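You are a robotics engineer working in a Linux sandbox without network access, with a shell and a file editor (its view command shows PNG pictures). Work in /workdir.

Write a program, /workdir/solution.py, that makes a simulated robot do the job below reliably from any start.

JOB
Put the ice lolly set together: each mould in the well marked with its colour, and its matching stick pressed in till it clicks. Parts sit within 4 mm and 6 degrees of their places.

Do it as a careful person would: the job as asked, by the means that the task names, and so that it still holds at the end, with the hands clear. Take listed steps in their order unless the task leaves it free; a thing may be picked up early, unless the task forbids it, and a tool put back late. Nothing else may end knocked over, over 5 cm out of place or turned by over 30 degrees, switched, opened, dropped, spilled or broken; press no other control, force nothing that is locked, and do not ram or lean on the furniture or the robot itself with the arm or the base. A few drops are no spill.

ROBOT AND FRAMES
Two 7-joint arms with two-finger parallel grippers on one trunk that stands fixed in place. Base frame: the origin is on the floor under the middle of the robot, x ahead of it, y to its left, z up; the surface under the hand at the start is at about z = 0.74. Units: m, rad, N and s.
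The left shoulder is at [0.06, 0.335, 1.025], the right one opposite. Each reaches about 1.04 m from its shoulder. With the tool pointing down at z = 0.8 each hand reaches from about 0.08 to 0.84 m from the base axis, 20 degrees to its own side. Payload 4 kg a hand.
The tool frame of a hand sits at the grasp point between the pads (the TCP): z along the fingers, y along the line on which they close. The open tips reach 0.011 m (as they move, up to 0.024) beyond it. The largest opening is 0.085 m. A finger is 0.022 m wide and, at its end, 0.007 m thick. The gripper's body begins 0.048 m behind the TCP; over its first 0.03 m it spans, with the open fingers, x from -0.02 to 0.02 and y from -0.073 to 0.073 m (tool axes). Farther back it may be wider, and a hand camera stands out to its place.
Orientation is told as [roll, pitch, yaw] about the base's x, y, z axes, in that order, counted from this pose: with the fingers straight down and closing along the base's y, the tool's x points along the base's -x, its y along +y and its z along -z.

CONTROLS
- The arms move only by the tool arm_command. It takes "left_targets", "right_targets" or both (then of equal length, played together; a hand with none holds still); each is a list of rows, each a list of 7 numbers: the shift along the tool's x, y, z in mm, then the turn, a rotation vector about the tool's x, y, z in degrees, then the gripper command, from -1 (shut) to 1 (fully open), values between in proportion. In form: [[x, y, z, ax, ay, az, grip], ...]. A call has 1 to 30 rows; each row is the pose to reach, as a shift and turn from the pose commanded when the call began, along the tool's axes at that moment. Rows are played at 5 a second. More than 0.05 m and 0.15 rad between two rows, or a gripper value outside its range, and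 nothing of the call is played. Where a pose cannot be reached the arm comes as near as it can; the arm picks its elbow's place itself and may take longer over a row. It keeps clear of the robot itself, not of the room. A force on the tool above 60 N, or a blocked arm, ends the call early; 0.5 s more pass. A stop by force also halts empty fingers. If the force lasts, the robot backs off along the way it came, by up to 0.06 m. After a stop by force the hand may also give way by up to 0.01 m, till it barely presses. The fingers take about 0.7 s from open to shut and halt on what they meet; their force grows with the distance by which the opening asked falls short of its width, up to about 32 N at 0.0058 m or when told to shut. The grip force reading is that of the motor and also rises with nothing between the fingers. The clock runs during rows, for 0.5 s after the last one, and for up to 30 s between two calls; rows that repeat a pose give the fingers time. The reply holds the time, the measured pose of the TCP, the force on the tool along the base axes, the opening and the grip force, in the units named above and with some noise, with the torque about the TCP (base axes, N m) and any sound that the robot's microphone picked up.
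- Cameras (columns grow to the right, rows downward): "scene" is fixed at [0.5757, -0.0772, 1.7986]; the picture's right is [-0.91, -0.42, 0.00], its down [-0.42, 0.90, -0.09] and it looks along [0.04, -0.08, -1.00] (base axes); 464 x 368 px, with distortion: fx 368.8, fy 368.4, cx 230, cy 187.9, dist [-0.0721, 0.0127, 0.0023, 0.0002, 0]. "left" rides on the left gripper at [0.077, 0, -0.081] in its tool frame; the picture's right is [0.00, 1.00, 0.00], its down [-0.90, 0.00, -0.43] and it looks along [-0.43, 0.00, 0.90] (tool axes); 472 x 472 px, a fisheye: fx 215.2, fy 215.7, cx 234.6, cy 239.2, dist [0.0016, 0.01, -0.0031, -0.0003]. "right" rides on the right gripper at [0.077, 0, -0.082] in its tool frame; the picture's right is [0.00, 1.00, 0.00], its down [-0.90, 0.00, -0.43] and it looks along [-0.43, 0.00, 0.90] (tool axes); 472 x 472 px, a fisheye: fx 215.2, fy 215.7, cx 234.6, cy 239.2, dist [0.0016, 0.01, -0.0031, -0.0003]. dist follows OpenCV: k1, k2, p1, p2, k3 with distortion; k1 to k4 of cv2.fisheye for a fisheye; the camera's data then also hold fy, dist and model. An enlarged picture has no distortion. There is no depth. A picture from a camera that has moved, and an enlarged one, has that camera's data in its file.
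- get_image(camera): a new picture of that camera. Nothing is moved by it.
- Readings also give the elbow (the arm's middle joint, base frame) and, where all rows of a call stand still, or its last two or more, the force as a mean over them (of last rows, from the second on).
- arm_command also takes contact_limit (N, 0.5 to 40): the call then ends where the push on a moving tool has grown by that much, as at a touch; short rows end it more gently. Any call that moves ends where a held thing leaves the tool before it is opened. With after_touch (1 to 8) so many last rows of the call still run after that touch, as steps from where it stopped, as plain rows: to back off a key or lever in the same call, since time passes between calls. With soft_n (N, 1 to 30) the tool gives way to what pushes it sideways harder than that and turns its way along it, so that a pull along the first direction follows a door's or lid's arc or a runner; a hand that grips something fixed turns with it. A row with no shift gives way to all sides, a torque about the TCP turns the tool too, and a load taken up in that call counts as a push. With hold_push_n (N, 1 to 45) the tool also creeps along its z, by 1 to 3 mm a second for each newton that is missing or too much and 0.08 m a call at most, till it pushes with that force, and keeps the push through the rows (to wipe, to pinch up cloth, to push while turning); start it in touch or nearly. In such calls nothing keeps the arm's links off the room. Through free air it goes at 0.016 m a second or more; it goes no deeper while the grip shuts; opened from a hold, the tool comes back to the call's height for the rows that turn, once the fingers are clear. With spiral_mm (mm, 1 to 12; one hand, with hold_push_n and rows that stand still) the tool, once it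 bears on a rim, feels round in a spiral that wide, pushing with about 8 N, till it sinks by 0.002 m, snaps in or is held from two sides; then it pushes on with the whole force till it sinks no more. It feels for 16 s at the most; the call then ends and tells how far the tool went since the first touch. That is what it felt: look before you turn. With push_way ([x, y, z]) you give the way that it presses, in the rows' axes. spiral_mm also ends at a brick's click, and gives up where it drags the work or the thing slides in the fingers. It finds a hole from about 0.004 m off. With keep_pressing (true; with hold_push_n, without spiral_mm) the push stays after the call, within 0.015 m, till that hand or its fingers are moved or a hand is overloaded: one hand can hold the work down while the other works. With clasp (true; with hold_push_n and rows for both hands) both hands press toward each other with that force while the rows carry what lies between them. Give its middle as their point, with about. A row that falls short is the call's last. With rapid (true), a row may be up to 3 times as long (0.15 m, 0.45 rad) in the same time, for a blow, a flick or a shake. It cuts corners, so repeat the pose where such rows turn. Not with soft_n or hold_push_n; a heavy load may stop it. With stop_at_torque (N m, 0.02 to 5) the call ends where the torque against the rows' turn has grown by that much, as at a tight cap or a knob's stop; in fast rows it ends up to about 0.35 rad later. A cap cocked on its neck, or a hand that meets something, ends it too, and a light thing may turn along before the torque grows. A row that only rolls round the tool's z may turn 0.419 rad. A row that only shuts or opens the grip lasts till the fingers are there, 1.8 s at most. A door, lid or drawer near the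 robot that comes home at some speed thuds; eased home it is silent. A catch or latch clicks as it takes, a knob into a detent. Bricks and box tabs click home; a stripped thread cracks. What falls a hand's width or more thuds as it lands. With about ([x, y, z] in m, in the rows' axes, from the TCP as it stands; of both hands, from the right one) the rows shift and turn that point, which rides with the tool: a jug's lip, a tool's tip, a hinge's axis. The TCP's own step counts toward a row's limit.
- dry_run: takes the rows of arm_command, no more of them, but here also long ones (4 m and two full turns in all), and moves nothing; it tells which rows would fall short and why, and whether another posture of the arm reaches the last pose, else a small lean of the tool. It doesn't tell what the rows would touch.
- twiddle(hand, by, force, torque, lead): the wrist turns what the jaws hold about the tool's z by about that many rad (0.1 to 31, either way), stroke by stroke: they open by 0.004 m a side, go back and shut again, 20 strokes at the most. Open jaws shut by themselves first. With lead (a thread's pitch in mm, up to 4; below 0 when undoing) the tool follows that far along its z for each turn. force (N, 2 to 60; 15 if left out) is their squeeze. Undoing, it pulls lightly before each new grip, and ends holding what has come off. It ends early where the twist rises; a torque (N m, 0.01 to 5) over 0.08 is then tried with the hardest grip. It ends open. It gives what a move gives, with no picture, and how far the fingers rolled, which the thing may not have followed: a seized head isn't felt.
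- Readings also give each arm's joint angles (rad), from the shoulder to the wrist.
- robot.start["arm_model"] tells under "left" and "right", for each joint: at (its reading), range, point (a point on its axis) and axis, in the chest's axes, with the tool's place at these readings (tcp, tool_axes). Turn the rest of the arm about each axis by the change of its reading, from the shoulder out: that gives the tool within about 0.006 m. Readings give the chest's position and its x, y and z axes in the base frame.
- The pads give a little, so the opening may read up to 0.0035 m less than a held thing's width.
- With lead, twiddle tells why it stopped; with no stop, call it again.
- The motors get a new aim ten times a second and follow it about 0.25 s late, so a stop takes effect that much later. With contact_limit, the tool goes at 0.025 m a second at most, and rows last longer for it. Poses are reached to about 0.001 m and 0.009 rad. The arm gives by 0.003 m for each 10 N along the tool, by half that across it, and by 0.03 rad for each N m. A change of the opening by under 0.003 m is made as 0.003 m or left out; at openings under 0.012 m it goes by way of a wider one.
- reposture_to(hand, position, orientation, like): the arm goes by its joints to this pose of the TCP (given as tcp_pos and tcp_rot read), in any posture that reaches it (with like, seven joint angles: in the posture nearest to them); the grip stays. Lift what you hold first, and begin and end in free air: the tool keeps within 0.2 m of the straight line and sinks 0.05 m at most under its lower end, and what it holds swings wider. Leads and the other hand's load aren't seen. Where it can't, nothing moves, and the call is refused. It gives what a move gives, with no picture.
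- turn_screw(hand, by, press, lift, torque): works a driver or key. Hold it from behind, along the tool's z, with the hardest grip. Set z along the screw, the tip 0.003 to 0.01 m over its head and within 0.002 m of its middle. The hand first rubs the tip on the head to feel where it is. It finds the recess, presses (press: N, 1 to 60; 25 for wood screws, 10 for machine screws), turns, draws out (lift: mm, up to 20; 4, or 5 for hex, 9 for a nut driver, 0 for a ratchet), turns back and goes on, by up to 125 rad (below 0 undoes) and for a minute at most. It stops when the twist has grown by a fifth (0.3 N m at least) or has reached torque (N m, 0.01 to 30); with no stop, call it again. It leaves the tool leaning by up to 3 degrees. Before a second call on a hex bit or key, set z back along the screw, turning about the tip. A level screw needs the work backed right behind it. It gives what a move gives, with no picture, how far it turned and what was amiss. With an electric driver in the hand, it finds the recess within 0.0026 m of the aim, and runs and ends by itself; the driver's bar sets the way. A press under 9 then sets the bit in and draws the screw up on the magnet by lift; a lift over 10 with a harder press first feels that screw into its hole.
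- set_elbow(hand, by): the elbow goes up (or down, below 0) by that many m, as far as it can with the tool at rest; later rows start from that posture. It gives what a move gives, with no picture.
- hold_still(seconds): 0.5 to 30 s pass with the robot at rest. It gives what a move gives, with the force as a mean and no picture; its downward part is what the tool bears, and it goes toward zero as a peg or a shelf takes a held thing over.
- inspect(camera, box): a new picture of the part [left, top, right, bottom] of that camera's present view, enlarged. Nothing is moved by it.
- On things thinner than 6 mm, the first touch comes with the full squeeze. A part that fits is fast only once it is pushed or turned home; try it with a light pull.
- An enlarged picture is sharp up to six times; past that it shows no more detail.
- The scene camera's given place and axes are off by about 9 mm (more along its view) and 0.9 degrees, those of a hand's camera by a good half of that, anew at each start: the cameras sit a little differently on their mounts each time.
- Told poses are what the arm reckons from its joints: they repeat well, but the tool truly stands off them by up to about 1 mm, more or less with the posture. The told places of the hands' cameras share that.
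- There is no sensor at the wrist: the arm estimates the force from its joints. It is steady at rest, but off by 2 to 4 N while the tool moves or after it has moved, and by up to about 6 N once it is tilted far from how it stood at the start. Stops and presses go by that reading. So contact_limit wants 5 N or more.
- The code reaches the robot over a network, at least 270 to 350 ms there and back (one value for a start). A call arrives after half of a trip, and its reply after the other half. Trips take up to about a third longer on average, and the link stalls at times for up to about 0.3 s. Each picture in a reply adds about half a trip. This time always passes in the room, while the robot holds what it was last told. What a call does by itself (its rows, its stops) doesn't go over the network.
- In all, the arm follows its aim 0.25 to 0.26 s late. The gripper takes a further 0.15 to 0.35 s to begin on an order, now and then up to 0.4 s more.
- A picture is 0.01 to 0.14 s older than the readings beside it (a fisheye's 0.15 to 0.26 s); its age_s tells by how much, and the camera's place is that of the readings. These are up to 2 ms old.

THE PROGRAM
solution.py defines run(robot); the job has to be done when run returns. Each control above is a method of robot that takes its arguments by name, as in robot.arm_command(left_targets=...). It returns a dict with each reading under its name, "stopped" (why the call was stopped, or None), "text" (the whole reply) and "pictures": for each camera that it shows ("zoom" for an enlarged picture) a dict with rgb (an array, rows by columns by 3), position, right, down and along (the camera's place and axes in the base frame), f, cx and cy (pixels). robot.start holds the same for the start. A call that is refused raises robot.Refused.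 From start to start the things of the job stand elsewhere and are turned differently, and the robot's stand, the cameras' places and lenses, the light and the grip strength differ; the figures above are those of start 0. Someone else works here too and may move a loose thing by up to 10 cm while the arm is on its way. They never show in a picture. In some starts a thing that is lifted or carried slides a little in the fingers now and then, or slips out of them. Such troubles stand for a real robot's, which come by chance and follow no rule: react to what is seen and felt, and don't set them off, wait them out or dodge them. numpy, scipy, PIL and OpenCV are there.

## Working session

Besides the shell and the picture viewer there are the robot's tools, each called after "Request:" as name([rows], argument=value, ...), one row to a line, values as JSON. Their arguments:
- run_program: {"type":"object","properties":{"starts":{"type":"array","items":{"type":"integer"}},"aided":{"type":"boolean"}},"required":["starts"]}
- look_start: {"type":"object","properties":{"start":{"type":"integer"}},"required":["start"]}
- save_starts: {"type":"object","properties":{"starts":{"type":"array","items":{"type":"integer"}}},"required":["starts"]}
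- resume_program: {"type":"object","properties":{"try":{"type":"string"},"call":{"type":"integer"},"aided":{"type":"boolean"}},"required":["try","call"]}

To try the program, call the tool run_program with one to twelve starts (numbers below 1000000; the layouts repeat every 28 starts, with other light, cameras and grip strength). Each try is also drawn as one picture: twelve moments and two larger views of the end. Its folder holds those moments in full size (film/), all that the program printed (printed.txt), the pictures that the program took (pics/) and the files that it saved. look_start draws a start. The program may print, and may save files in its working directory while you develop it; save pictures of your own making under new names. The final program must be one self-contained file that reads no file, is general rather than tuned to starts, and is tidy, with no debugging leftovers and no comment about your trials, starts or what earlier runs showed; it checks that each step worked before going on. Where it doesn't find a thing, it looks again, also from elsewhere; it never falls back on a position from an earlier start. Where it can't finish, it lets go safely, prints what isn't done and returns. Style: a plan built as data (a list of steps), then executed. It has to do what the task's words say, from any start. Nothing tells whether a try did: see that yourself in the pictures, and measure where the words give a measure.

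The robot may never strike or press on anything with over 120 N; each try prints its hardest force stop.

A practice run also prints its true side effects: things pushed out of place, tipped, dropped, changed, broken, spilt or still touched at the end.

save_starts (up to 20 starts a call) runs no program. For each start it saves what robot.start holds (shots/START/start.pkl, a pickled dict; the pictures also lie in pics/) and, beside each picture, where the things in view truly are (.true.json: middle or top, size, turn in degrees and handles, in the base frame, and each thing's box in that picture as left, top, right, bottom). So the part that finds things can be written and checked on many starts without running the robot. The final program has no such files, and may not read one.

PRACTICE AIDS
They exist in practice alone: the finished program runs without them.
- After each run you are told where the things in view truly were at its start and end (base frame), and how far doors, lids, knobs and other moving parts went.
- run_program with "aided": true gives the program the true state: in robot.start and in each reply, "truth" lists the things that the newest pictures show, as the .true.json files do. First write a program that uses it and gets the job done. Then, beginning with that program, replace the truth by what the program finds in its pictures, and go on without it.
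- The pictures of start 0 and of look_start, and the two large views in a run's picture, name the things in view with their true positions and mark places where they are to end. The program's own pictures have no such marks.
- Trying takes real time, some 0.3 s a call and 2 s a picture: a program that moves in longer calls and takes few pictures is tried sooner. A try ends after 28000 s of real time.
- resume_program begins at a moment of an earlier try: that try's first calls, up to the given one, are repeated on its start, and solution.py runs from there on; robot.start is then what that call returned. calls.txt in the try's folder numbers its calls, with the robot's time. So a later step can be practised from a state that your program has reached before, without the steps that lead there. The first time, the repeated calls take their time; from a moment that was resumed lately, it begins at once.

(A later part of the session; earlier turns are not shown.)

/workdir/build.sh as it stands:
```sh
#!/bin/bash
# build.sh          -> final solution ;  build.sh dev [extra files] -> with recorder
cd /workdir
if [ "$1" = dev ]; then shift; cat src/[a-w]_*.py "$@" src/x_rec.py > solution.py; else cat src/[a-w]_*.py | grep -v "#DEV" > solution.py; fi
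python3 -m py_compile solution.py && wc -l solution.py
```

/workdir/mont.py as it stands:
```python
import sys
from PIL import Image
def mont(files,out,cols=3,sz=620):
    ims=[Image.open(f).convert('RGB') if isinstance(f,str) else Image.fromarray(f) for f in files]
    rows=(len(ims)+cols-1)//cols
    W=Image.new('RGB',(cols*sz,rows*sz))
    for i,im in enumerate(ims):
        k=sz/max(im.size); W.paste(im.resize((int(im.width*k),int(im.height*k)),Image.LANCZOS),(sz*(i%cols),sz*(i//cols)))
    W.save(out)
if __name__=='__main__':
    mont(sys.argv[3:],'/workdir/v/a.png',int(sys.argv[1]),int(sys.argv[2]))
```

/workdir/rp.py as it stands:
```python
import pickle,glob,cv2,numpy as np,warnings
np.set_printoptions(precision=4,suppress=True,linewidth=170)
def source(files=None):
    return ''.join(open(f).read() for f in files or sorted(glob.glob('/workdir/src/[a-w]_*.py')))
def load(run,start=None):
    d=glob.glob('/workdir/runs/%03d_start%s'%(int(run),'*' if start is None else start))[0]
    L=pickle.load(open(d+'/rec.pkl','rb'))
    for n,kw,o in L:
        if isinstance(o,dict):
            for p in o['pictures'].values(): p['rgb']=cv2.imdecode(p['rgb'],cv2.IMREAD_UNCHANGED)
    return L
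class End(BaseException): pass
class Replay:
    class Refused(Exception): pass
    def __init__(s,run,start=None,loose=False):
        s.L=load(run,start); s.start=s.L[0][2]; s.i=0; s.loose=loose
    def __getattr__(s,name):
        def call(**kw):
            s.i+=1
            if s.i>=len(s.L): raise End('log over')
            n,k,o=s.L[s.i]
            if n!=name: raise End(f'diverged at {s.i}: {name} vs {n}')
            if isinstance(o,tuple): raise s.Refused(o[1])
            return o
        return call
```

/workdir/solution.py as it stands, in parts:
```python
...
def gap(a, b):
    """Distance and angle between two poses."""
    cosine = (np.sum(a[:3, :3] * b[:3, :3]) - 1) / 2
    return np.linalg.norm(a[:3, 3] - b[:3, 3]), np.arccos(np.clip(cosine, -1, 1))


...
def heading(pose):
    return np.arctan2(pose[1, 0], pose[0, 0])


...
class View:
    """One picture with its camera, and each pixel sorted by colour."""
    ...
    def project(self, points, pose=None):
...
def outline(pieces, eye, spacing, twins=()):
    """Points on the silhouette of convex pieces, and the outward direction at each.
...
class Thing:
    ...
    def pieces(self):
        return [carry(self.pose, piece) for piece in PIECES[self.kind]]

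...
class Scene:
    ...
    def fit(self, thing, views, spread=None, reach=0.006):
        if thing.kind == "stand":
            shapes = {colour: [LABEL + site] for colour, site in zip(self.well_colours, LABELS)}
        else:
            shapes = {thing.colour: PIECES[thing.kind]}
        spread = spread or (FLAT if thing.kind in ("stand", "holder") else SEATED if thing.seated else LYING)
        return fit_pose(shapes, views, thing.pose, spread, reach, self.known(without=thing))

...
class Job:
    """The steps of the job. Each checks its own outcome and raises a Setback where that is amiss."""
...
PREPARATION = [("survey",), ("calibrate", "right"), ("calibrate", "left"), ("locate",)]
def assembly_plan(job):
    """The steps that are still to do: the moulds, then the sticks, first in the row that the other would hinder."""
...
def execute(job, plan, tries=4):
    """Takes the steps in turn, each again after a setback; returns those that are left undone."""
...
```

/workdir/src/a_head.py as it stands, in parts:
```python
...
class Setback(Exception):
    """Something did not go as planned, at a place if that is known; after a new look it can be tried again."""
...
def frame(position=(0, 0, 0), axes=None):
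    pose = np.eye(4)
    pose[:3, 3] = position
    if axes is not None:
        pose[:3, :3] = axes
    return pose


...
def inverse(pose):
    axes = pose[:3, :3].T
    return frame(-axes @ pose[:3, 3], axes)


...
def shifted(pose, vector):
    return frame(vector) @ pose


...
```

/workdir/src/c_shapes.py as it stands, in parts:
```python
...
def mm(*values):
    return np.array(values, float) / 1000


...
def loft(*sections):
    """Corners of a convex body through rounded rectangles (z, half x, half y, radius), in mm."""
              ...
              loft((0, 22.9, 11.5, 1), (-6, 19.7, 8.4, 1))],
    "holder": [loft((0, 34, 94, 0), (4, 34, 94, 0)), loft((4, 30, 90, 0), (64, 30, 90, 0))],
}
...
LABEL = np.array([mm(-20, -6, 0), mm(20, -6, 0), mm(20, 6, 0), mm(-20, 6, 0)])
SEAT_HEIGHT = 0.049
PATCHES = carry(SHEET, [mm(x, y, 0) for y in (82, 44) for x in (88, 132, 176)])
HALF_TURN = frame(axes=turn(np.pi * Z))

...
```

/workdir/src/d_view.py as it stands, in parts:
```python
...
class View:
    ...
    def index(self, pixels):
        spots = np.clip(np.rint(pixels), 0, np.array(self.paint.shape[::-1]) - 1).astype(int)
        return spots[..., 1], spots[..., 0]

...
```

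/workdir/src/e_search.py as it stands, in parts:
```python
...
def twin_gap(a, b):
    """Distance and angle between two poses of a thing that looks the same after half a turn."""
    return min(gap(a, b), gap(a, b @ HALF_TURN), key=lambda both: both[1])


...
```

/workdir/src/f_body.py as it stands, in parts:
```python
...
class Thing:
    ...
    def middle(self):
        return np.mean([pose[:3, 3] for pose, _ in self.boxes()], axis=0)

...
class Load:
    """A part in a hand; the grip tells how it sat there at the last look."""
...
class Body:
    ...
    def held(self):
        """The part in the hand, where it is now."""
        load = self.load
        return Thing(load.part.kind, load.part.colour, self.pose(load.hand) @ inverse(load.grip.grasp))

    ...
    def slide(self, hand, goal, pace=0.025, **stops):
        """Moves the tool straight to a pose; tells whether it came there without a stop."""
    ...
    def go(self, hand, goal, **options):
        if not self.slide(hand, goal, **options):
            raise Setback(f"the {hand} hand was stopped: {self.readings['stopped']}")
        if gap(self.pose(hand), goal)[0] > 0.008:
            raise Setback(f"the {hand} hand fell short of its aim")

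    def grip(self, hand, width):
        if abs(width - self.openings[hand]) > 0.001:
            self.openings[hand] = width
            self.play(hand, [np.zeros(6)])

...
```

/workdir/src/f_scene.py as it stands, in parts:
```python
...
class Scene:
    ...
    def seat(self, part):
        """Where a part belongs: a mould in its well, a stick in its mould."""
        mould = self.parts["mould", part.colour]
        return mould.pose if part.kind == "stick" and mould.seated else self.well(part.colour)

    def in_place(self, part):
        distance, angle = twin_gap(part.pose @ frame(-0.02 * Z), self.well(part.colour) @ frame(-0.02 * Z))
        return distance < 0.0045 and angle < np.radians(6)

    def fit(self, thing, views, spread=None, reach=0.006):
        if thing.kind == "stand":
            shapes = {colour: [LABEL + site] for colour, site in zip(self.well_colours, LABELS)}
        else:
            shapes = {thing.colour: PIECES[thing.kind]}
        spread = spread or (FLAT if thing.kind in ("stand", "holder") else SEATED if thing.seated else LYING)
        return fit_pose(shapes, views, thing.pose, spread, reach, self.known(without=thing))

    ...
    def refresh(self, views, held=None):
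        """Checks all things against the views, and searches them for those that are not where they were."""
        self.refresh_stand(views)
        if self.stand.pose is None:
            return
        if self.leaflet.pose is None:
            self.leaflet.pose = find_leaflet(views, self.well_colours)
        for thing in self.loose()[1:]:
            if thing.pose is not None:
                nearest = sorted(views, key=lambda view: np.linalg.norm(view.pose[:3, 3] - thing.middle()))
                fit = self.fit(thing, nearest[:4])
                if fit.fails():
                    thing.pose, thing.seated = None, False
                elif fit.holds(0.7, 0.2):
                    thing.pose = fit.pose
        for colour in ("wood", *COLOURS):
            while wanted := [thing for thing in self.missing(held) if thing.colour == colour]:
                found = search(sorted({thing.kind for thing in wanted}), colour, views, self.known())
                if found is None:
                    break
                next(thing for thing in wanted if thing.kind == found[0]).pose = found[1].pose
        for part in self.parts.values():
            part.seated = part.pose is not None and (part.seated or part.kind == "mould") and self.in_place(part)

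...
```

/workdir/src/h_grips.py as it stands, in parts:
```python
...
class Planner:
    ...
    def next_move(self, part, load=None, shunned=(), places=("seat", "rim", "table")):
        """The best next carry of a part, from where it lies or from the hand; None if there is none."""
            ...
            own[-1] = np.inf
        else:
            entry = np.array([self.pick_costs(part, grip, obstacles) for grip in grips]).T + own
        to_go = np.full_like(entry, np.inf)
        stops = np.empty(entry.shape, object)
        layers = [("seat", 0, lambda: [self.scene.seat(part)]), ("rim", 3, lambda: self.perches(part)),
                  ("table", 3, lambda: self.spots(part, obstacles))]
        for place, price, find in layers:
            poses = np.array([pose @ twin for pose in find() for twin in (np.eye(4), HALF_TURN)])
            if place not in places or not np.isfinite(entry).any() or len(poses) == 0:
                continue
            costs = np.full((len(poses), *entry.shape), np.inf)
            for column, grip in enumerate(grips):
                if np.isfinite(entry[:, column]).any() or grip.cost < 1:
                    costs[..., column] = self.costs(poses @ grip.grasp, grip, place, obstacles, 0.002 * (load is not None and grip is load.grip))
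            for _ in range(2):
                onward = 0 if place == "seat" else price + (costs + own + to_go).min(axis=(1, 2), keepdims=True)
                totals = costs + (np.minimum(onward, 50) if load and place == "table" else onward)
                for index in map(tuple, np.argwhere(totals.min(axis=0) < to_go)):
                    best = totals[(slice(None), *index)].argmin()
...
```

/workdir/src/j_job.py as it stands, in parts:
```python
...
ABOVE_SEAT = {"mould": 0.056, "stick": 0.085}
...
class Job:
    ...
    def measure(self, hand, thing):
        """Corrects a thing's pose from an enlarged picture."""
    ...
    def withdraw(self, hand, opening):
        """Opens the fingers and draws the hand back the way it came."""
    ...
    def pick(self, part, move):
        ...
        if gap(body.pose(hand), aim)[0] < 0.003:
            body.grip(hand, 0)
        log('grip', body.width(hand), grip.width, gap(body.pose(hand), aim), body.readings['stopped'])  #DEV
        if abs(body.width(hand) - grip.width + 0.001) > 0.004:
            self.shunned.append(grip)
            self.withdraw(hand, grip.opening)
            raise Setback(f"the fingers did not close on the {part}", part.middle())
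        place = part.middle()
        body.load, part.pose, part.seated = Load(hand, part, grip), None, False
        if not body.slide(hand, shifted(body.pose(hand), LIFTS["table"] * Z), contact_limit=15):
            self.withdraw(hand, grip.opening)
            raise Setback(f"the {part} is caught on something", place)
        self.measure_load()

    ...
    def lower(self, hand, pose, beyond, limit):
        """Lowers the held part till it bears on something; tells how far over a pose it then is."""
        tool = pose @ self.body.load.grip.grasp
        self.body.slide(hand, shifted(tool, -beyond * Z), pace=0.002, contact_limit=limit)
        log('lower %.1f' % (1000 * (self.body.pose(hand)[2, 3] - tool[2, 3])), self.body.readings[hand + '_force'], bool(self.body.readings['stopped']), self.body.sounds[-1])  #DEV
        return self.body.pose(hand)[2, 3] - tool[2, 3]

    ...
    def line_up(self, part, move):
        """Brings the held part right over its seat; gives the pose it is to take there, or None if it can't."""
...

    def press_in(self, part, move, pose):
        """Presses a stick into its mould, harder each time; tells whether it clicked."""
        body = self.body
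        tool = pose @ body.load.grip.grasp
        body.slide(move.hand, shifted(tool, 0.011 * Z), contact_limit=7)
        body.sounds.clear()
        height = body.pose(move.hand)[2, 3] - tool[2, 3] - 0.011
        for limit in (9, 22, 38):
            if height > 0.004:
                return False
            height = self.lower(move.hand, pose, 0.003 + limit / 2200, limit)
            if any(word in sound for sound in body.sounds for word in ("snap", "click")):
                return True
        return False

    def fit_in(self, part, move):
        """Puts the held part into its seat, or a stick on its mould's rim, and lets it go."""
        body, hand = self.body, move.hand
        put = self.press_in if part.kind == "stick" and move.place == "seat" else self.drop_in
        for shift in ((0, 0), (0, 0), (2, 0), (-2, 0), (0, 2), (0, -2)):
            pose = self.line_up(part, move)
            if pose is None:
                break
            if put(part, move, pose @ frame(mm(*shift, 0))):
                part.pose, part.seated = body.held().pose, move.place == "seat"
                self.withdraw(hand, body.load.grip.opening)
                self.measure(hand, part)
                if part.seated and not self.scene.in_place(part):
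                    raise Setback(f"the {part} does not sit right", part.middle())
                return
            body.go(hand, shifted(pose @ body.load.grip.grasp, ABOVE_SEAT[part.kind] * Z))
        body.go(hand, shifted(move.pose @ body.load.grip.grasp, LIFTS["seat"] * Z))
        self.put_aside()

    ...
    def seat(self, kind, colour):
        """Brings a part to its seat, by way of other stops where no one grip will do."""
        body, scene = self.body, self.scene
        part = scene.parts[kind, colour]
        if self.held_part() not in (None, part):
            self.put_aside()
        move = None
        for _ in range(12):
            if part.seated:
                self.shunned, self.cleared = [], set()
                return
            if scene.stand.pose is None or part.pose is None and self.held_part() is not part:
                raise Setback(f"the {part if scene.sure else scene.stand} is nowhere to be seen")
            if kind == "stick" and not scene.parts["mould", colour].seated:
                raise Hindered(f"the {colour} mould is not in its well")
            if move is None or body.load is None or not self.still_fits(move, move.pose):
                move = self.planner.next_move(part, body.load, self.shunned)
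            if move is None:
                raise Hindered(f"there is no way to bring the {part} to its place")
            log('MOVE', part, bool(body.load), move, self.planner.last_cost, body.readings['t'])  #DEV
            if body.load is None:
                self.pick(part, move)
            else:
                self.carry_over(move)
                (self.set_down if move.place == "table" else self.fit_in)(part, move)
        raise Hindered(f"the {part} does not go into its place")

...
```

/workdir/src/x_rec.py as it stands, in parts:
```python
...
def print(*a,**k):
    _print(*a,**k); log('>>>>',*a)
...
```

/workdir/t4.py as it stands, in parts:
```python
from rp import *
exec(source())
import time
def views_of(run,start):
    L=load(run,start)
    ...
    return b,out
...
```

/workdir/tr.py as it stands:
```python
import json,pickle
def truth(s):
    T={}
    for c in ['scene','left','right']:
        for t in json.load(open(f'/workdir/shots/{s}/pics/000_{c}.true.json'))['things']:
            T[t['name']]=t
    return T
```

View /workdir/runs/011_start0/film.png

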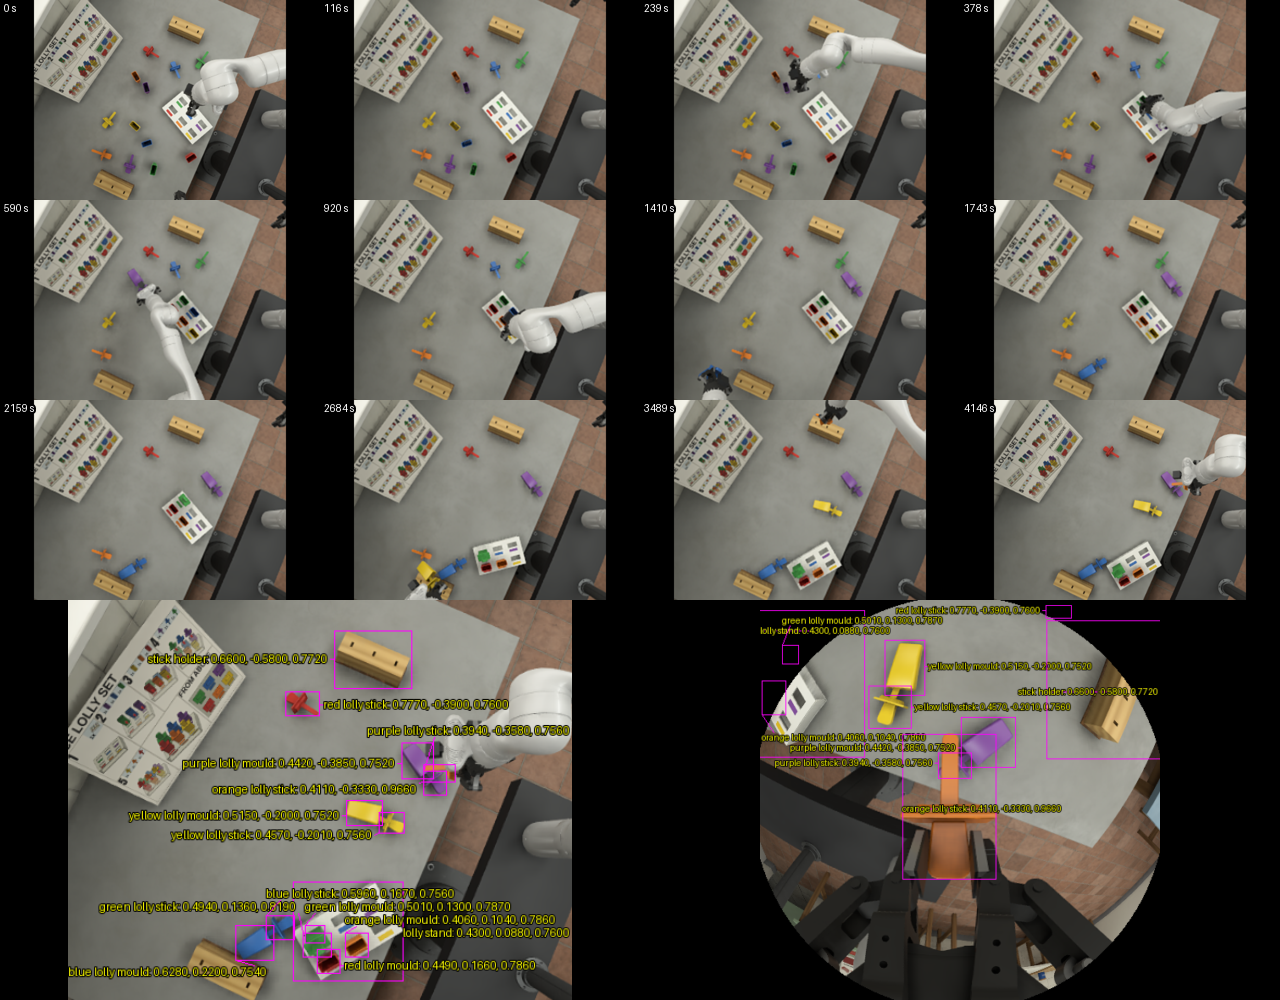

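```bash
cd /workdir && cat > show.py <<'EOF'
import sys
from rp import *
run=sys.argv[1]; st=None
if ':' in run: run,st=run.split(':')
L=load(run,st)
for rng in sys.argv[2:]:
    a,b=(rng.split('-')+[rng])[:2]
    for i in range(int(a),int(b)+1):
        n,kw,o=L[i]
        if isinstance(o,tuple): print(i,n,o); continue
        h='left' if ('left_targets' in kw or kw.get('hand')=='left' or kw.get('camera')=='left') else 'right'
        if n in('inspect','get_image'): print(i,n,kw); continue
        t=kw.get(h+'_targets')
        print(i,n,h,(len(t),np.round(t[-1],1)) if t else '',{k:v for k,v in kw.items() if 'targets' not in k and n=='arm_command'},'pos',o[h+'_tcp_pos'],'F',o[h+'_force'],'w',o[h+'_width'],'t',o['t'],o.get('heard',''),(o['stopped'] or '')[:150])
EOF
python3 show.py 11 245-249 445-449 666-671; sed -n 150,175p runs/011_start0/log.txt | cut -c1-150; ls runs/011_start0/pics | sed -n 1,400p | grep -E "^(24[0-9]|44[0-9]|45[0-3])" | grep png
```

```text
245 inspect {'camera': 'left', 'box': [165, 0, 316, 150]}
246 arm_command left (3, array([-0.5,  0.2, -0.4, -0.5,  0.6, -0.1, -1. ])) {} pos [0.3932, -0.1385, 0.9402] F [1.6, 1.8, 0.1] w 0.0281 t 563.3  
247 arm_command left (5, array([71.8, -0. , 19. ,  0. , -0. ,  0.1, -1. ])) {'contact_limit': 7} pos [0.3941, -0.1387, 0.8827] F [0.9, 2.8, -0.9] w 0.0281 t 566.8  stopped in row 3 (left hand): the force on the tool changed by as much as was asked; the commanded pose now lies on the row's line, as far along as th
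248 arm_command left (5, array([-55.3,  -0.6, -14.5,   0. ,  -0.1,   0.1,  -1. ])) {} pos [0.3927, -0.1381, 0.9408] F [2.9, 1.7, -1.2] w 0.0281 t 568.6  
249 inspect {'camera': 'left', 'box': [128, 121, 349, 342]}
445 inspect {'camera': 'left', 'box': [185, 55, 300, 170]}
446 arm_command left (3, array([ 0.2,  0.4,  0.4,  0.1, -0. , -0.3, -1. ])) {} pos [0.461, -0.1742, 0.947] F [0.1, 2.8, -1.4] w 0.0281 t 1154.9  
447 arm_command left (5, array([56.9,  1.2, 46.9, -0.3, -0.1,  0.3, -1. ])) {'contact_limit': 7} pos [0.4609, -0.1741, 0.8911] F [1.2, 1.2, -0.6] w 0.0281 t 1158.3  stopped in row 3 (left hand): the force on the tool changed by as much as was asked; the commanded pose now lies on the row's line, as far along as th
448 arm_command left (5, array([-42.7,  -0.7, -36.4,   0. ,  -0. ,  -0.3,  -1. ])) {} pos [0.4611, -0.1737, 0.9475] F [0.3, 1.9, -1.4] w 0.0281 t 1160.1  
449 inspect {'camera': 'left', 'box': [141, 148, 339, 345]}
666 inspect {'camera': 'right', 'box': [150, 0, 296, 146]}
667 arm_command right (3, array([ 0. , -0.6, -0.6, -0.1, -0.3, -0.6, -1. ])) {} pos [0.5111, -0.2392, 0.941] F [-4.5, 4.6, -2.2] w 0.0281 t 1891.9  
668 arm_command right (5, array([71.7,  2.3, 19. ,  0.3, -0.3,  0.3, -1. ])) {'contact_limit': 7} pos [0.5109, -0.2383, 0.8701] F [-2.3, 2.4, -1.0] w 0.0281 t 1896.0  stopped in row 4 (right hand): the force on the tool changed by as much as was asked; the commanded pose now lies on the row's line, as far along as t
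669 arm_command right (13, array([20.9,  0.3,  4.5, -0.1,  0.4,  0. , -1. ])) {'contact_limit': 9} pos [0.5107, -0.2386, 0.8567] F [-3.4, 4.5, -0.3] w 0.0281 t 1899.0 snap stopped in row 11 (right hand): the force on the tool changed by as much as was asked; the commanded pose now lies on the row's line, as far along as 
670 arm_command right (1, array([ 0. ,  0. ,  0. ,  0. ,  0. ,  0. , -0.1])) {} pos [0.5106, -0.2389, 0.8563] F [-3.2, 4.7, -1.5] w 0.0389 t 1900.4  
671 arm_command right (6, array([  0. ,  -0. , -45. ,   0. ,   0. ,   0. ,  -0.1])) {} pos [0.4904, -0.2776, 0.8676] F [-3.6, 5.3, -0.2] w 0.0389 t 1902.4  
[713] MOVE yellow stick False left 28/-50 seat [ 0.415 -0.096] 0.6143 1994.9000
[719] measure yellow stick seen 0.30 agree 0.89 bare 0.00 d [ 0.5  1.7 -0.5] r [-0.1 -0.1  1.4]
[721] measure yellow stick seen 0.30 agree 0.94 bare 0.00 d [0.1 0.5 0.4] r [0.1 0.1 0. ]
[724] grip 0.0281 0.0280 [0.0004 0.0036] None
[726] in hand yellow stick seen 0.30 agree 0.82 bare 0.00 d [-0.2 -0.  -0.1] r [-0.1 -0.1 -0.6]
[726] MOVE yellow stick True left 28/-50 seat [ 0.415 -0.096] 0.6143 2029.0000
[730] in hand yellow stick seen 0.31 agree 0.94 bare 0.00 d [ 0.3  0.7 -1.4] r [-0.3 -0.   0.7]
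[731] measure yellow mould seen 0.13 agree 0.95 bare 0.00 d [-0.5  0.2  0.1] r [ 0.5 -0.1  0.8]
[733] in hand yellow stick seen 0.31 agree 0.92 bare 0.00 d [ 0.2 -0.4  0.4] r [0.  0.  0.1]
[734] measure yellow mould seen 0.14 agree 0.97 bare 0.00 d [ 0.1 -0.2  0.1] r [ 0.3 -0.   0.1]
[738] in hand yellow stick seen 0.31 agree 0.67 bare 0.00 d [-0.4 -0.1 -0.3] r [-0.6  0.3 -0.5]
[739] >>>> seat stick yellow: the yellow mould is not to be seen where it was
[901] >>>> seat stick yellow: the yellow mould is not in its well
[907] in hand yellow stick seen 0.30 agree 0.59 bare 0.00 d [ 0.2  0.7 -2.5] r [-1.5  2.6  0.3]
[911] >>>> seat stick orange: the wood holder is not where it was
[1049] in hand yellow stick seen 0.30 agree 0.61 bare 0.00 d [ 0.2  0.  -1.2] r [-0.   3.2  0.1]
[1052] lower 0.5 [-1.6, -1.3, 4.4] False 
[1055] MOVE orange stick False right 28/-58 seat [0.409 0.056] 0.5188 3084.6000
[1062] measure orange stick seen 0.31 agree 0.91 bare 0.00 d [-1.1 -0.3  1.3] r [ 0.3  0.3 -0.8]
[1064] measure orange stick seen 0.30 agree 0.92 bare 0.00 d [ 0.2  0.3 -0.4] r [ 0.1 -0.1  0. ]
[1067] grip 0.0277 0.0280 [0.0004 0.0077] None
[1069] in hand orange stick seen 0.32 agree 0.87 bare 0.00 d [ 0.4 -0.1 -0.9] r [-0.8  0.1 -0.5]
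[1069] MOVE orange stick True right 28/-58 seat [0.409 0.056] 0.5188 3113.1000
[1073] >>>> seat stick orange: the stand is not where it was
[1189] >>>> seat stick orange: the stand is nowhere to be seen
[1351] >>>> seat stick orange: the stand is nowhere to be seen
241_right.png
242_zoom.png
243_zoom.png
245_zoom.png
246_zoom.png
```

```bash
cd /workdir && cat > pic.py <<'EOF'
import sys
from rp import *
run=sys.argv[1]; st=None
if ':' in run: run,st=run.split(':')
L=load(run,st)
cols,sz=int(sys.argv[2]),int(sys.argv[3])
ims=[]
for rng in sys.argv[4:]:
    a,b=(rng.split('-')+[rng])[:2]
    for i in range(int(a),min(int(b)+1,len(L))):
        o=L[i][2]
        if isinstance(o,dict):
            for k,p in o['pictures'].items():
                im=p['rgb'][...,::-1]; s=sz/max(im.shape[:2]); im=cv2.resize(im,None,fx=s,fy=s,interpolation=cv2.INTER_AREA)
                t=np.zeros((sz,sz,3),np.uint8); t[:im.shape[0],:im.shape[1]]=im
                cv2.putText(t,str(i),(3,16),0,0.55,(0,255,255),2); ims.append(t)
while len(ims)%cols: ims.append(np.zeros((sz,sz,3),np.uint8))
cv2.imwrite('v/a.png',np.vstack([np.hstack(ims[i:i+cols]) for i in range(0,len(ims),cols)]))
EOF
python3 pic.py 11 4 330 244 245 249 257 444 445 449 450 665 666 673 738; python3 show.py 11 735-737; python3 - <<'EOF'
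import sys; sys.path.insert(0,'/workdir')
from rp import *
L=load(11)
print(L[247][2]['text'][:1200])
for i in (244,245,249,257,449,450):
    for t in L[i][2].get('truth',[]):
        if ('purple' if i<300 else 'blue') in str(t.get('name')): print(i,t)
EOF
```

```text
735 arm_command left (3, array([-0.6,  0. ,  0.1,  0.4,  0.4, -0.1, -1. ])) {} pos [0.422, -0.0813, 0.9477] F [1.2, 0.4, -0.3] w 0.0281 t 2048.8  
736 arm_command left (5, array([55.9,  1.3, 48.7, -0.1,  0. , -0.1, -1. ])) {'contact_limit': 7} pos [0.4222, -0.0816, 0.8903] F [0.2, 0.3, -0.4] w 0.0281 t 2052.4  stopped in row 3 (left hand): the force on the tool changed by as much as was asked; the commanded pose now lies on the row's line, as far along as th
737 arm_command left (5, array([-43. ,  -1. , -37.9,  -0.2,   0. ,  -0.1,  -1. ])) {} pos [0.4225, -0.0812, 0.9484] F [-1.0, 1.1, -2.2] w 0.0281 t 2054.2  
t: 566.8
left_tcp_pos: [0.3941, -0.1387, 0.8827]
left_tcp_rot: [0.009, -1.311, -1.983]
left_force: [0.9, 2.8, -0.9]
left_torque: [-0.47, 0.0, -0.11]
left_width: 0.0281
left_finger_force: 32.2
left_joint angles: [0.101, 1.096, -0.49, 1.676, -1.18, 0.981, -0.546]
left_elbow: [0.4321, 0.2979, 1.2199]
right_tcp_pos: [0.3299, -0.6196, 1.0794]
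right_tcp_rot: [0.0, -0.105, -0.3]
right_force: [-2.0, 0.7, -0.3]
right_torque: [-0.35, -0.31, 0.18]
right_width: 0.0371
right_finger_force: 0.2
right_joint angles: [-0.806, 0.138, 0.073, 1.607, -0.07, 1.311, -2.548]
right_elbow: [0.0962, -0.3759, 1.4419]
left joints allow a turn about the tool's z of: [5.411, -2.618]
chest position: [-0.0001, -0.0001, 1.0247]
chest axes: [[1.0, 0.0, 0.0], [0.0, 1.0, 0.0], [0.0, 0.0, 1.0]]
stopped in row 3 (left hand): the force on the tool changed by as much as was asked; the commanded pose now lies on the row's line, as far along as the tool got
244 {'name': 'purple lolly mould', 'centre': [0.385, -0.156, 0.786], 'size': [0.05, 0.026, 0.085], 'yaw': 154.0, 'tilt': 0, 'foot_top_z': [0.744, 0.829]}
244 {'name': 'purple lolly stick', 'centre': [0.384, -0.157, 0.903], 'size': [0.058, 0.034, 0.104], 'yaw': -24.0, 'tilt': 1, 'foot_top_z': [0.85, 0.955]}
245 {'name': 'purple lolly mould', 'centre': [0.385, -0.156, 0.786], 'size': [0.05, 0.026, 0.085], 'yaw': 154.0, 'tilt': 0, 'foot_top_z': [0.744, 0.829]}
245 {'name': 'purple lolly stick', 'centre': [0.384, -0.157, 0.903], 'size': [0.058, 0.034, 0.104], 'yaw': -24.0, 'tilt': 1, 'foot_top_z': [0.85, 0.955]}
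249 {'name': 'purple lolly mould', 'centre': [0.384, -0.156, 0.849], 'size': [0.05, 0.026, 0.085], 'yaw': 154.0, 'tilt': 0, 'foot_top_z': [0.806, 0.891]}
249 {'name': 'purple lolly stick', 'centre': [0.384, -0.156, 0.904], 'size': [0.058, 0.034, 0.104], 'yaw': -24.0, 'tilt': 0, 'foot_top_z': [0.851, 0.956]}
257 {'name': 'purple lolly mould', 'centre': [0.794, -0.231, 0.826], 'size': [0.05, 0.026, 0.085], 'yaw': 60.0, 'tilt': 106, 'foot_top_z': [0.8, 0.851]}
257 {'name': 'purple lolly stick', 'centre': [0.748, -0.205, 0.81], 'size': [0.058, 0.034, 0.104], 'yaw': -120.0, 'tilt': 106, 'foot_top_z': [0.779, 0.842]}
449 {'name': 'blue lolly mould', 'centre': [0.452, -0.188, 0.844], 'size': [0.05, 0.026, 0.085], 'yaw': -26.0, 'tilt': 1, 'foot_top_z': [0.801, 0.887]}
449 {'name': 'blue lolly stick', 'centre': [0.453, -0.188, 0.904], 'size': [0.058, 0.034, 0.104], 'yaw': -26.0, 'tilt': 0, 'foot_top_z': [0.852, 0.956]}
450 {'name': 'blue lolly mould', 'centre': [0.452, -0.188, 0.844], 'size': [0.05, 0.026, 0.085], 'yaw': -26.0, 'tilt': 1, 'foot_top_z': [0.801, 0.887]}
450 {'name': 'blue lolly stick', 'centre': [0.453, -0.188, 0.904], 'size': [0.058, 0.034, 0.104], 'yaw': -26.0, 'tilt': 0, 'foot_top_z': [0.852, 0.956]}
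```

View /workdir/v/a.png

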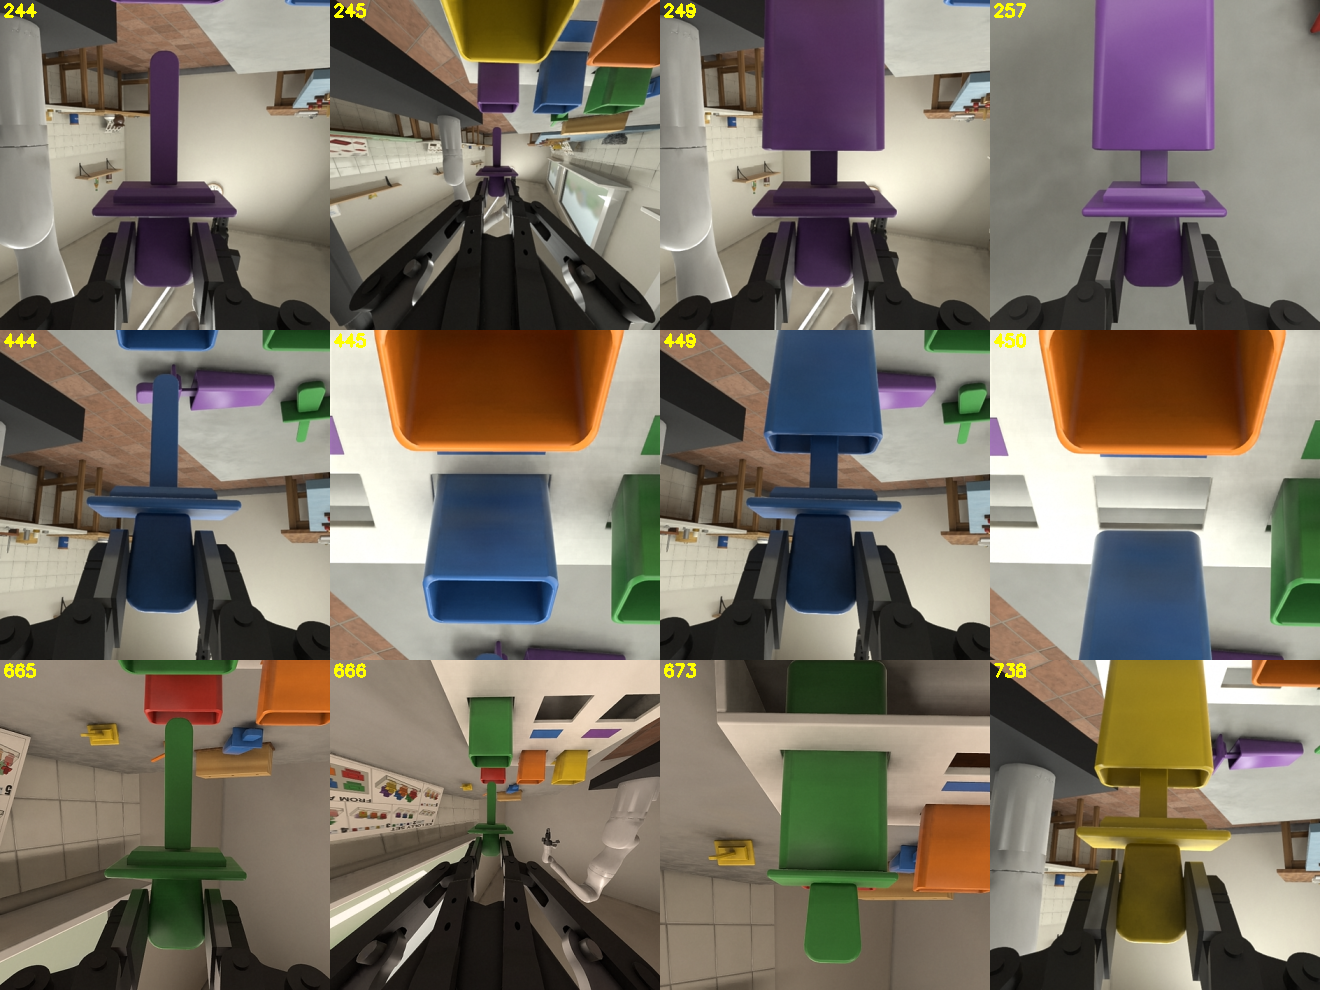

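```bash
cd /workdir && cat t7.py | head -40; python3 pic.py 11 3 440 602 911 1073; python3 - <<'EOF'
import sys; sys.path.insert(0,'/workdir')
from rp import *
L=load(11)
for i in (0,602,911,1073):
    for t in L[i][2].get('truth',[]):
        if 'holder' in str(t.get('name')) or 'stand' in t['name']: print(i,t)
EOF
```

```text
from t4 import *
from tr import truth
from mont import mont
def tcentre(t): return carry(t.pose,{'mould':[0,0,-.0425],'stick':[0,0,-.010],'holder':[0,0,.032],'stand':[0,0,.02],'leaflet':[0,0,0]}[t.kind])
def draw(v,things,k=2):
    im=cv2.resize(np.clip(v.rgb,0,255).astype(np.uint8),None,fx=k,fy=k,interpolation=cv2.INTER_CUBIC)
    for t in things:
        if t.pose is None: continue
        if t.kind in PIECES: P=outline(t.pieces(),v.pose[:3,3],0.002)[0]
        else: P=outline([carry(p,h*np.array(list(itertools.product((1,-1),repeat=3)))) for p,h in t.boxes()],v.pose[:3,3],0.004)[0]
        for u in v.project(P):
            if np.all(np.abs(u)<2000): cv2.circle(im,tuple(np.rint((u+.5)*k-.5).astype(int)),0 if k<3 else 1,(0,255,255),-1)
    return im
if __name__=='__main__':
  ims=[]
  for st in (0,15):
    b,V=views_of(10,st); W=[v for v in V if not v.zoom]; T=truth(st)
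    stand,cols=find_stand(W)
    for h in HANDS:
        m,stand=find_mount([v for v in V if v.camera==h],stand,cols)
        for v in V:
            if v.camera==h: v.pose=v.told@m
    things=[Thing('stand','',stand)]; t0=time.time()
    lf=find_leaflet(W,cols); print('leaflet',None if lf is None else (lf[:3,3],np.degrees(heading(lf))))
    if lf is not None: things.append(Thing('leaflet','',lf))
    for c,kinds in [('wood',['holder']),('wood',['holder'])]+[(c,['mould','stick']) for c in COLOURS]:
        kinds=list(kinds)
        while kinds:
            f=search(kinds,c,W,things)
            if f is None: print('missing',c,kinds); break
            kinds.remove(f[0]); t=Thing(f[0],c,f[1].pose); things.append(t)
            tt=T.get(f'{c} lolly {t.kind}',T['stick holder'])
            print(t,'%.2f %.2f'%(f[1].agree,f[1].seen),((tcentre(t)-tt['centre'])*1000).round(1),'yaw %.0f %.0f tilt %.0f'%(np.degrees(heading(t.pose)),tt['yaw'],np.degrees(np.arccos(t.pose[2,2]))),'%.2f'%t.pose[2,1])
    print('%.1f s'%(time.time()-t0))
    ims+=[draw(W[i],things) for i in (2,5)]
  mont(ims,'v/a.png',2,944)
0 {'name': 'lolly stand', 'centre': [0.467, -0.156, 0.76], 'size': [0.236, 0.136, 0.04], 'yaw': 154.0, 'tilt': 0, 'foot_top_z': [0.74, 0.78]}
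0 {'name': 'stick holder', 'centre': [0.66, 0.3, 0.772], 'size': [0.068, 0.188, 0.064], 'yaw': -90.0, 'tilt': 0, 'foot_top_z': [0.74, 0.804]}
602 {'name': 'lolly stand', 'centre': [0.468, -0.156, 0.76], 'size': [0.236, 0.136, 0.04], 'yaw': 154.0, 'tilt': 0, 'foot_top_z': [0.74, 0.78]}
602 {'name': 'stick holder', 'centre': [0.66, -0.58, 0.772], 'size': [0.068, 0.188, 0.064], 'yaw': -90.0, 'tilt': 0, 'foot_top_z': [0.74, 0.804]}
911 {'name': 'lolly stand', 'centre': [0.468, -0.156, 0.76], 'size': [0.236, 0.136, 0.04], 'yaw': 154.0, 'tilt': 0, 'foot_top_z': [0.74, 0.78]}
911 {'name': 'stick holder', 'centre': [0.66, -0.58, 0.772], 'size': [0.068, 0.188, 0.064], 'yaw': -90.0, 'tilt': 0, 'foot_top_z': [0.74, 0.804]}
1073 {'name': 'lolly stand', 'centre': [0.43, 0.088, 0.76], 'size': [0.236, 0.136, 0.04], 'yaw': -125.0, 'tilt': 0, 'foot_top_z': [0.74, 0.78]}
1073 {'name': 'stick holder', 'centre': [0.66, 0.3, 0.772], 'size': [0.068, 0.188, 0.064], 'yaw': -90.0, 'tilt': 0, 'foot_top_z': [0.74, 0.804]}
```

View /workdir/v/a.png

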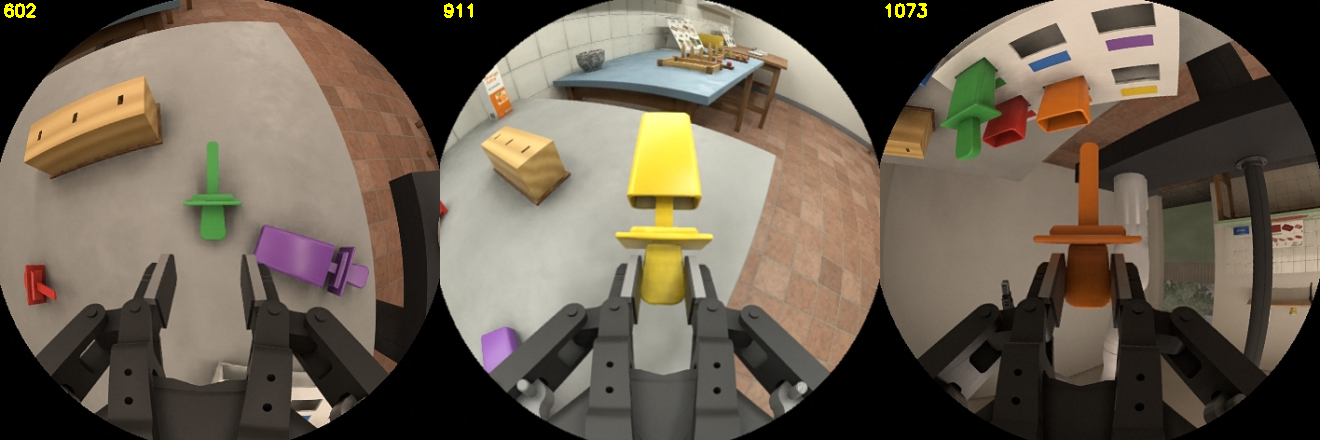

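```bash
cd /workdir
cat > t10.py <<'EOF'
from rp import *
import sys
src=open('runs/011_start0/solution.py').read().split('import pickle, time, traceback')[0]
exec(src)
r=Replay(11); job=Job(r)
class Stop(BaseException): pass
old=job.scene.doubts
def doubts(view,point):
    d=old(view,point)
    if any(t.kind=='holder' for t in d):
        for t in d:
            f=job.scene.fit(t,[view]); print(r.i,t,f.seen,f.agree,f.bare,gap(f.pose,t.pose),t.pose[:3,3],np.degrees(heading(t.pose)))
        pickle.dump((view.__dict__,t.pose),open('v/h.pkl','wb'))
        raise Stop
    return d
job.scene.doubts=doubts
try:
    for step in PREPARATION: execute(job,[step])
    execute(job,assembly_plan(job))
except Stop: pass
d,pose=pickle.load(open('v/h.pkl','rb')); v=View.__new__(View); v.__dict__=d
im=cv2.resize(np.clip(v.rgb,0,255).astype(np.uint8),None,fx=3,fy=3,interpolation=cv2.INTER_CUBIC)
t=Thing('holder','wood',pose)
for u in v.project(outline(t.pieces(),v.pose[:3,3],0.002)[0]): cv2.circle(im,tuple(np.rint((u+.5)*3-.5).astype(int)),1,(0,255,255),-1)
pal=np.array([[128,128,128],[255,0,0],[255,128,0],[160,120,60],[255,255,0],[0,200,0],[0,0,255],[160,0,200],[0,0,0]],np.uint8)
p=cv2.resize(pal[v.paint],None,fx=3,fy=3,interpolation=cv2.INTER_NEAREST)
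cv2.imwrite('v/a.png',np.hstack([im[200:620,40:560],p[200:620,40:560]])[...,::-1])
EOF
time python3 t10.py | tail -3
```

```text
seat stick blue: the blue mould is not to be seen where it was
seat stick blue: the blue mould is not in its well
602 wood holder 0.34309913584146273 0.8189655148544145 0.0 (np.float64(0.01354148893563836), np.float64(0.0265496452792944)) [ 0.6673 -0.5708  0.738 ] 88.26198448470163
real	0m36.762s
user	0m36.293s
sys	0m1.570s
```

View /workdir/v/a.png

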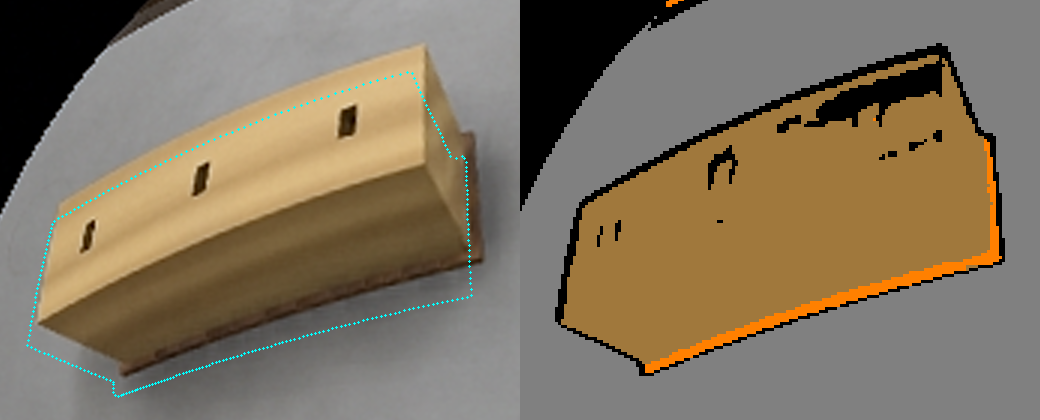

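```bash
cd /workdir && python3 - <<'EOF'
import re
s=open('src/c_shapes.py').read()
s=s.replace('''    "holder": [loft((0, 34, 94, 0), (4, 34, 94, 0)), loft((4, 30, 90, 0), (64, 30, 90, 0))],''','''    "holder": [loft((4, 30, 90, 0), (64, 30, 90, 0))],''')
open('src/c_shapes.py','w').write(s)
EOF
cat > t10.py <<'EOF'
from rp import *
import sys
exec(source())
r=Replay(11); job=Job(r)
for step in PREPARATION: execute(job,[step])
print(r.i)
for h in job.scene.holders:
    f=job.scene.fit(h,job.views); print(h.pose[:3,3],np.degrees(heading(h.pose)),f.seen,f.agree,f.pose[:3,3])
    for v in job.views:
        f=job.scene.fit(h,[v])
        if f.seen>0.05: print('   ',v.camera,'%.2f %.2f %.2f'%(f.seen,f.agree,f.bare),f.pose[:3,3],np.linalg.norm(v.pose[:3,3]-h.pose[:3,3]).round(2))
EOF
time python3 t10.py
```

```text
60
[ 0.6602 -0.5799  0.7389] 89.8328993624203 3.552508305594581 0.9100300253331172 [ 0.6603 -0.5798  0.7385]
    left 0.20 0.92 0.00 [ 0.6611 -0.5705  0.739 ] 0.82
    left 0.30 0.97 0.00 [ 0.6612 -0.5703  0.7388] 1.1
    left 0.14 1.00 0.00 [ 0.6627 -0.5702  0.7388] 1.06
    left 0.41 0.98 0.00 [ 0.6617 -0.5752  0.7396] 0.76
    right 0.21 0.95 0.00 [ 0.6566 -0.5758  0.739 ] 0.6
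    right 0.46 0.95 0.00 [ 0.6566 -0.5787  0.7406] 0.47
    right 0.32 0.97 0.00 [ 0.658  -0.5814  0.7396] 0.47
    right 0.51 0.96 0.00 [ 0.6606 -0.5799  0.7392] 0.35
    right 0.50 0.92 0.00 [ 0.6601 -0.5796  0.739 ] 0.35
    right 0.52 0.93 0.00 [ 0.6585 -0.5774  0.7396] 0.51
[0.6574 0.2982 0.7406] 89.86585921786119 2.0628262971389097 0.7742535617712984 [0.6598 0.3002 0.7386]
    left 0.41 0.99 0.00 [0.6561 0.2987 0.7416] 0.5
    left 0.46 0.87 0.00 [0.6573 0.3029 0.7414] 0.48
    left 0.50 0.80 0.00 [0.6599 0.3012 0.7405] 0.35
    left 0.46 0.92 0.00 [0.6576 0.2979 0.7407] 0.38
    right 0.23 1.00 0.00 [0.6556 0.2926 0.7405] 0.67
real	0m7.155s
user	0m8.005s
sys	0m0.415s
```

```bash
cd /workdir && python3 - <<'EOF'
def sub(f,a,b,n=1):
    s=open(f).read(); assert s.count(a)>=1,(f,a); open(f,'w').write(s.replace(a,b) if n==0 else s.replace(a,b,n))
open('ed.py','w').write('''def sub(f,a,b,n=1):
    f='/workdir/src/'+f
    s=open(f).read(); assert s.count(a)==n or (n==0 and a in s),(f,s.count(a),a); open(f,'w').write(s.replace(a,b))
def cut(f,a,b,new):
    """replace from the start of a up to (not including) b"""
    f='/workdir/src/'+f
    s=open(f).read(); assert s.count(a)==1,(f,s.count(a),a); i=s.index(a); j=s.index(b,i+1) if b else len(s); open(f,'w').write(s[:i]+new+s[j:])
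''')
from ed import *
sub('f_scene.py','''                nearest = sorted(views, key=lambda view: np.linalg.norm(view.pose[:3, 3] - thing.middle()))
                fit = self.fit(thing, nearest[:4])
''','''                distances = [np.linalg.norm(view.pose[:3, 3] - thing.middle()) for view in views]
                fit = self.fit(thing, [views[i] for i in np.argsort(distances)[:4] if distances[i] < 0.6])
''')
sub('f_scene.py','''    def fit(self, thing, views''','''    def started(self, part):
        """Whether a stick has its blade so deep in its seated mould that the mould grips it."""
        if part.kind == "mould" or part.pose is None or not self.parts["mould", part.colour].seated:
            return False
        offset = inverse(self.seat(part)) @ part.pose
        return (np.linalg.norm(offset[:2, 3]) < 0.01 and offset[2, 3] < GRIPPED
                and twin_gap(offset, np.eye(4))[1] < 0.3)

    def fit(self, thing, views''')
sub('c_shapes.py','SEAT_HEIGHT = 0.049\n','SEAT_HEIGHT = 0.049\nGRIPPED = 0.042\n')
sub('h_grips.py','''            poses = np.array([pose @ twin for pose in find() for twin in (np.eye(4), HALF_TURN)])
            if place not in places or not np.isfinite(entry).any() or len(poses) == 0:
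                continue
''','''            found = find() if place in places and np.isfinite(entry).any() else []
            if not found:
                continue
            poses = np.array([pose @ twin for pose in found for twin in (np.eye(4), HALF_TURN)])
''')
cut('j_job.py','    def press_in(','    def fit_in(','''    def start_in(self, part, move, pose):
        """Lowers a stick's blade into its mould; tells whether it passed the rim."""
        tool = pose @ self.body.load.grip.grasp
        self.body.slide(move.hand, shifted(tool, GRIPPED * Z), contact_limit=7)
        return self.body.pose(move.hand)[2, 3] < tool[2, 3] + GRIPPED + 0.008

    def press_home(self, hand, pose):
        """Presses the held stick down into its mould, harder each time; tells whether it clicked."""
        self.body.sounds.clear()
        for limit in (14, 26, 40):
            self.lower(hand, pose, 0.003 + limit / 2200, limit)
            if any(word in sound for sound in self.body.sounds for word in ("snap", "click")):
                return True
        return False

    def leave_in(self, part, hand, home):
        """Lets go of a part in the stand, and checks how it sits."""
        part.pose, part.seated = self.body.held().pose, home
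        self.withdraw(hand, self.body.load.grip.opening)
        self.measure(hand, part)
        if home and not self.scene.in_place(part):
            raise Setback(f"the {part} does not sit right", part.middle())

''')
cut('j_job.py','        put = self.press_in if','            body.go(hand, shifted(pose @ body.load.grip.grasp, ABOVE_SEAT','''        pressed = part.kind == "stick" and move.place == "seat"
        for shift in ((0, 0), (0, 0), (2, 0), (-2, 0), (0, 2), (0, -2)):
            pose = self.line_up(part, move)
            if pose is None:
                break
            if (self.start_in if pressed else self.drop_in)(part, move, pose @ frame(mm(*shift, 0))):
                self.leave_in(part, hand, self.press_home(hand, pose) if pressed else move.place == "seat")
                return
''')
sub('j_job.py','''        body.load, part.pose, part.seated = Load(hand, part, grip), None, False
        if not body''','''        started = self.scene.started(part)
        body.load, part.pose, part.seated = Load(hand, part, grip), None, False
        if started:
            self.leave_in(part, hand, self.press_home(hand, frame((*body.held().pose[:2, 3], self.scene.seat(part)[2, 3]),
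                                                                  body.held().pose[:3, :3])))
            return
        if not body''')
sub('j_job.py','''                move = self.planner.next_move(part, body.load, self.shunned)
''','''                places = ("seat",) if scene.started(part) else ("seat", "rim", "table")
                move = self.planner.next_move(part, body.load, self.shunned, places)
''')
EOF
./build.sh dev
```

```text
1787 solution.py
```

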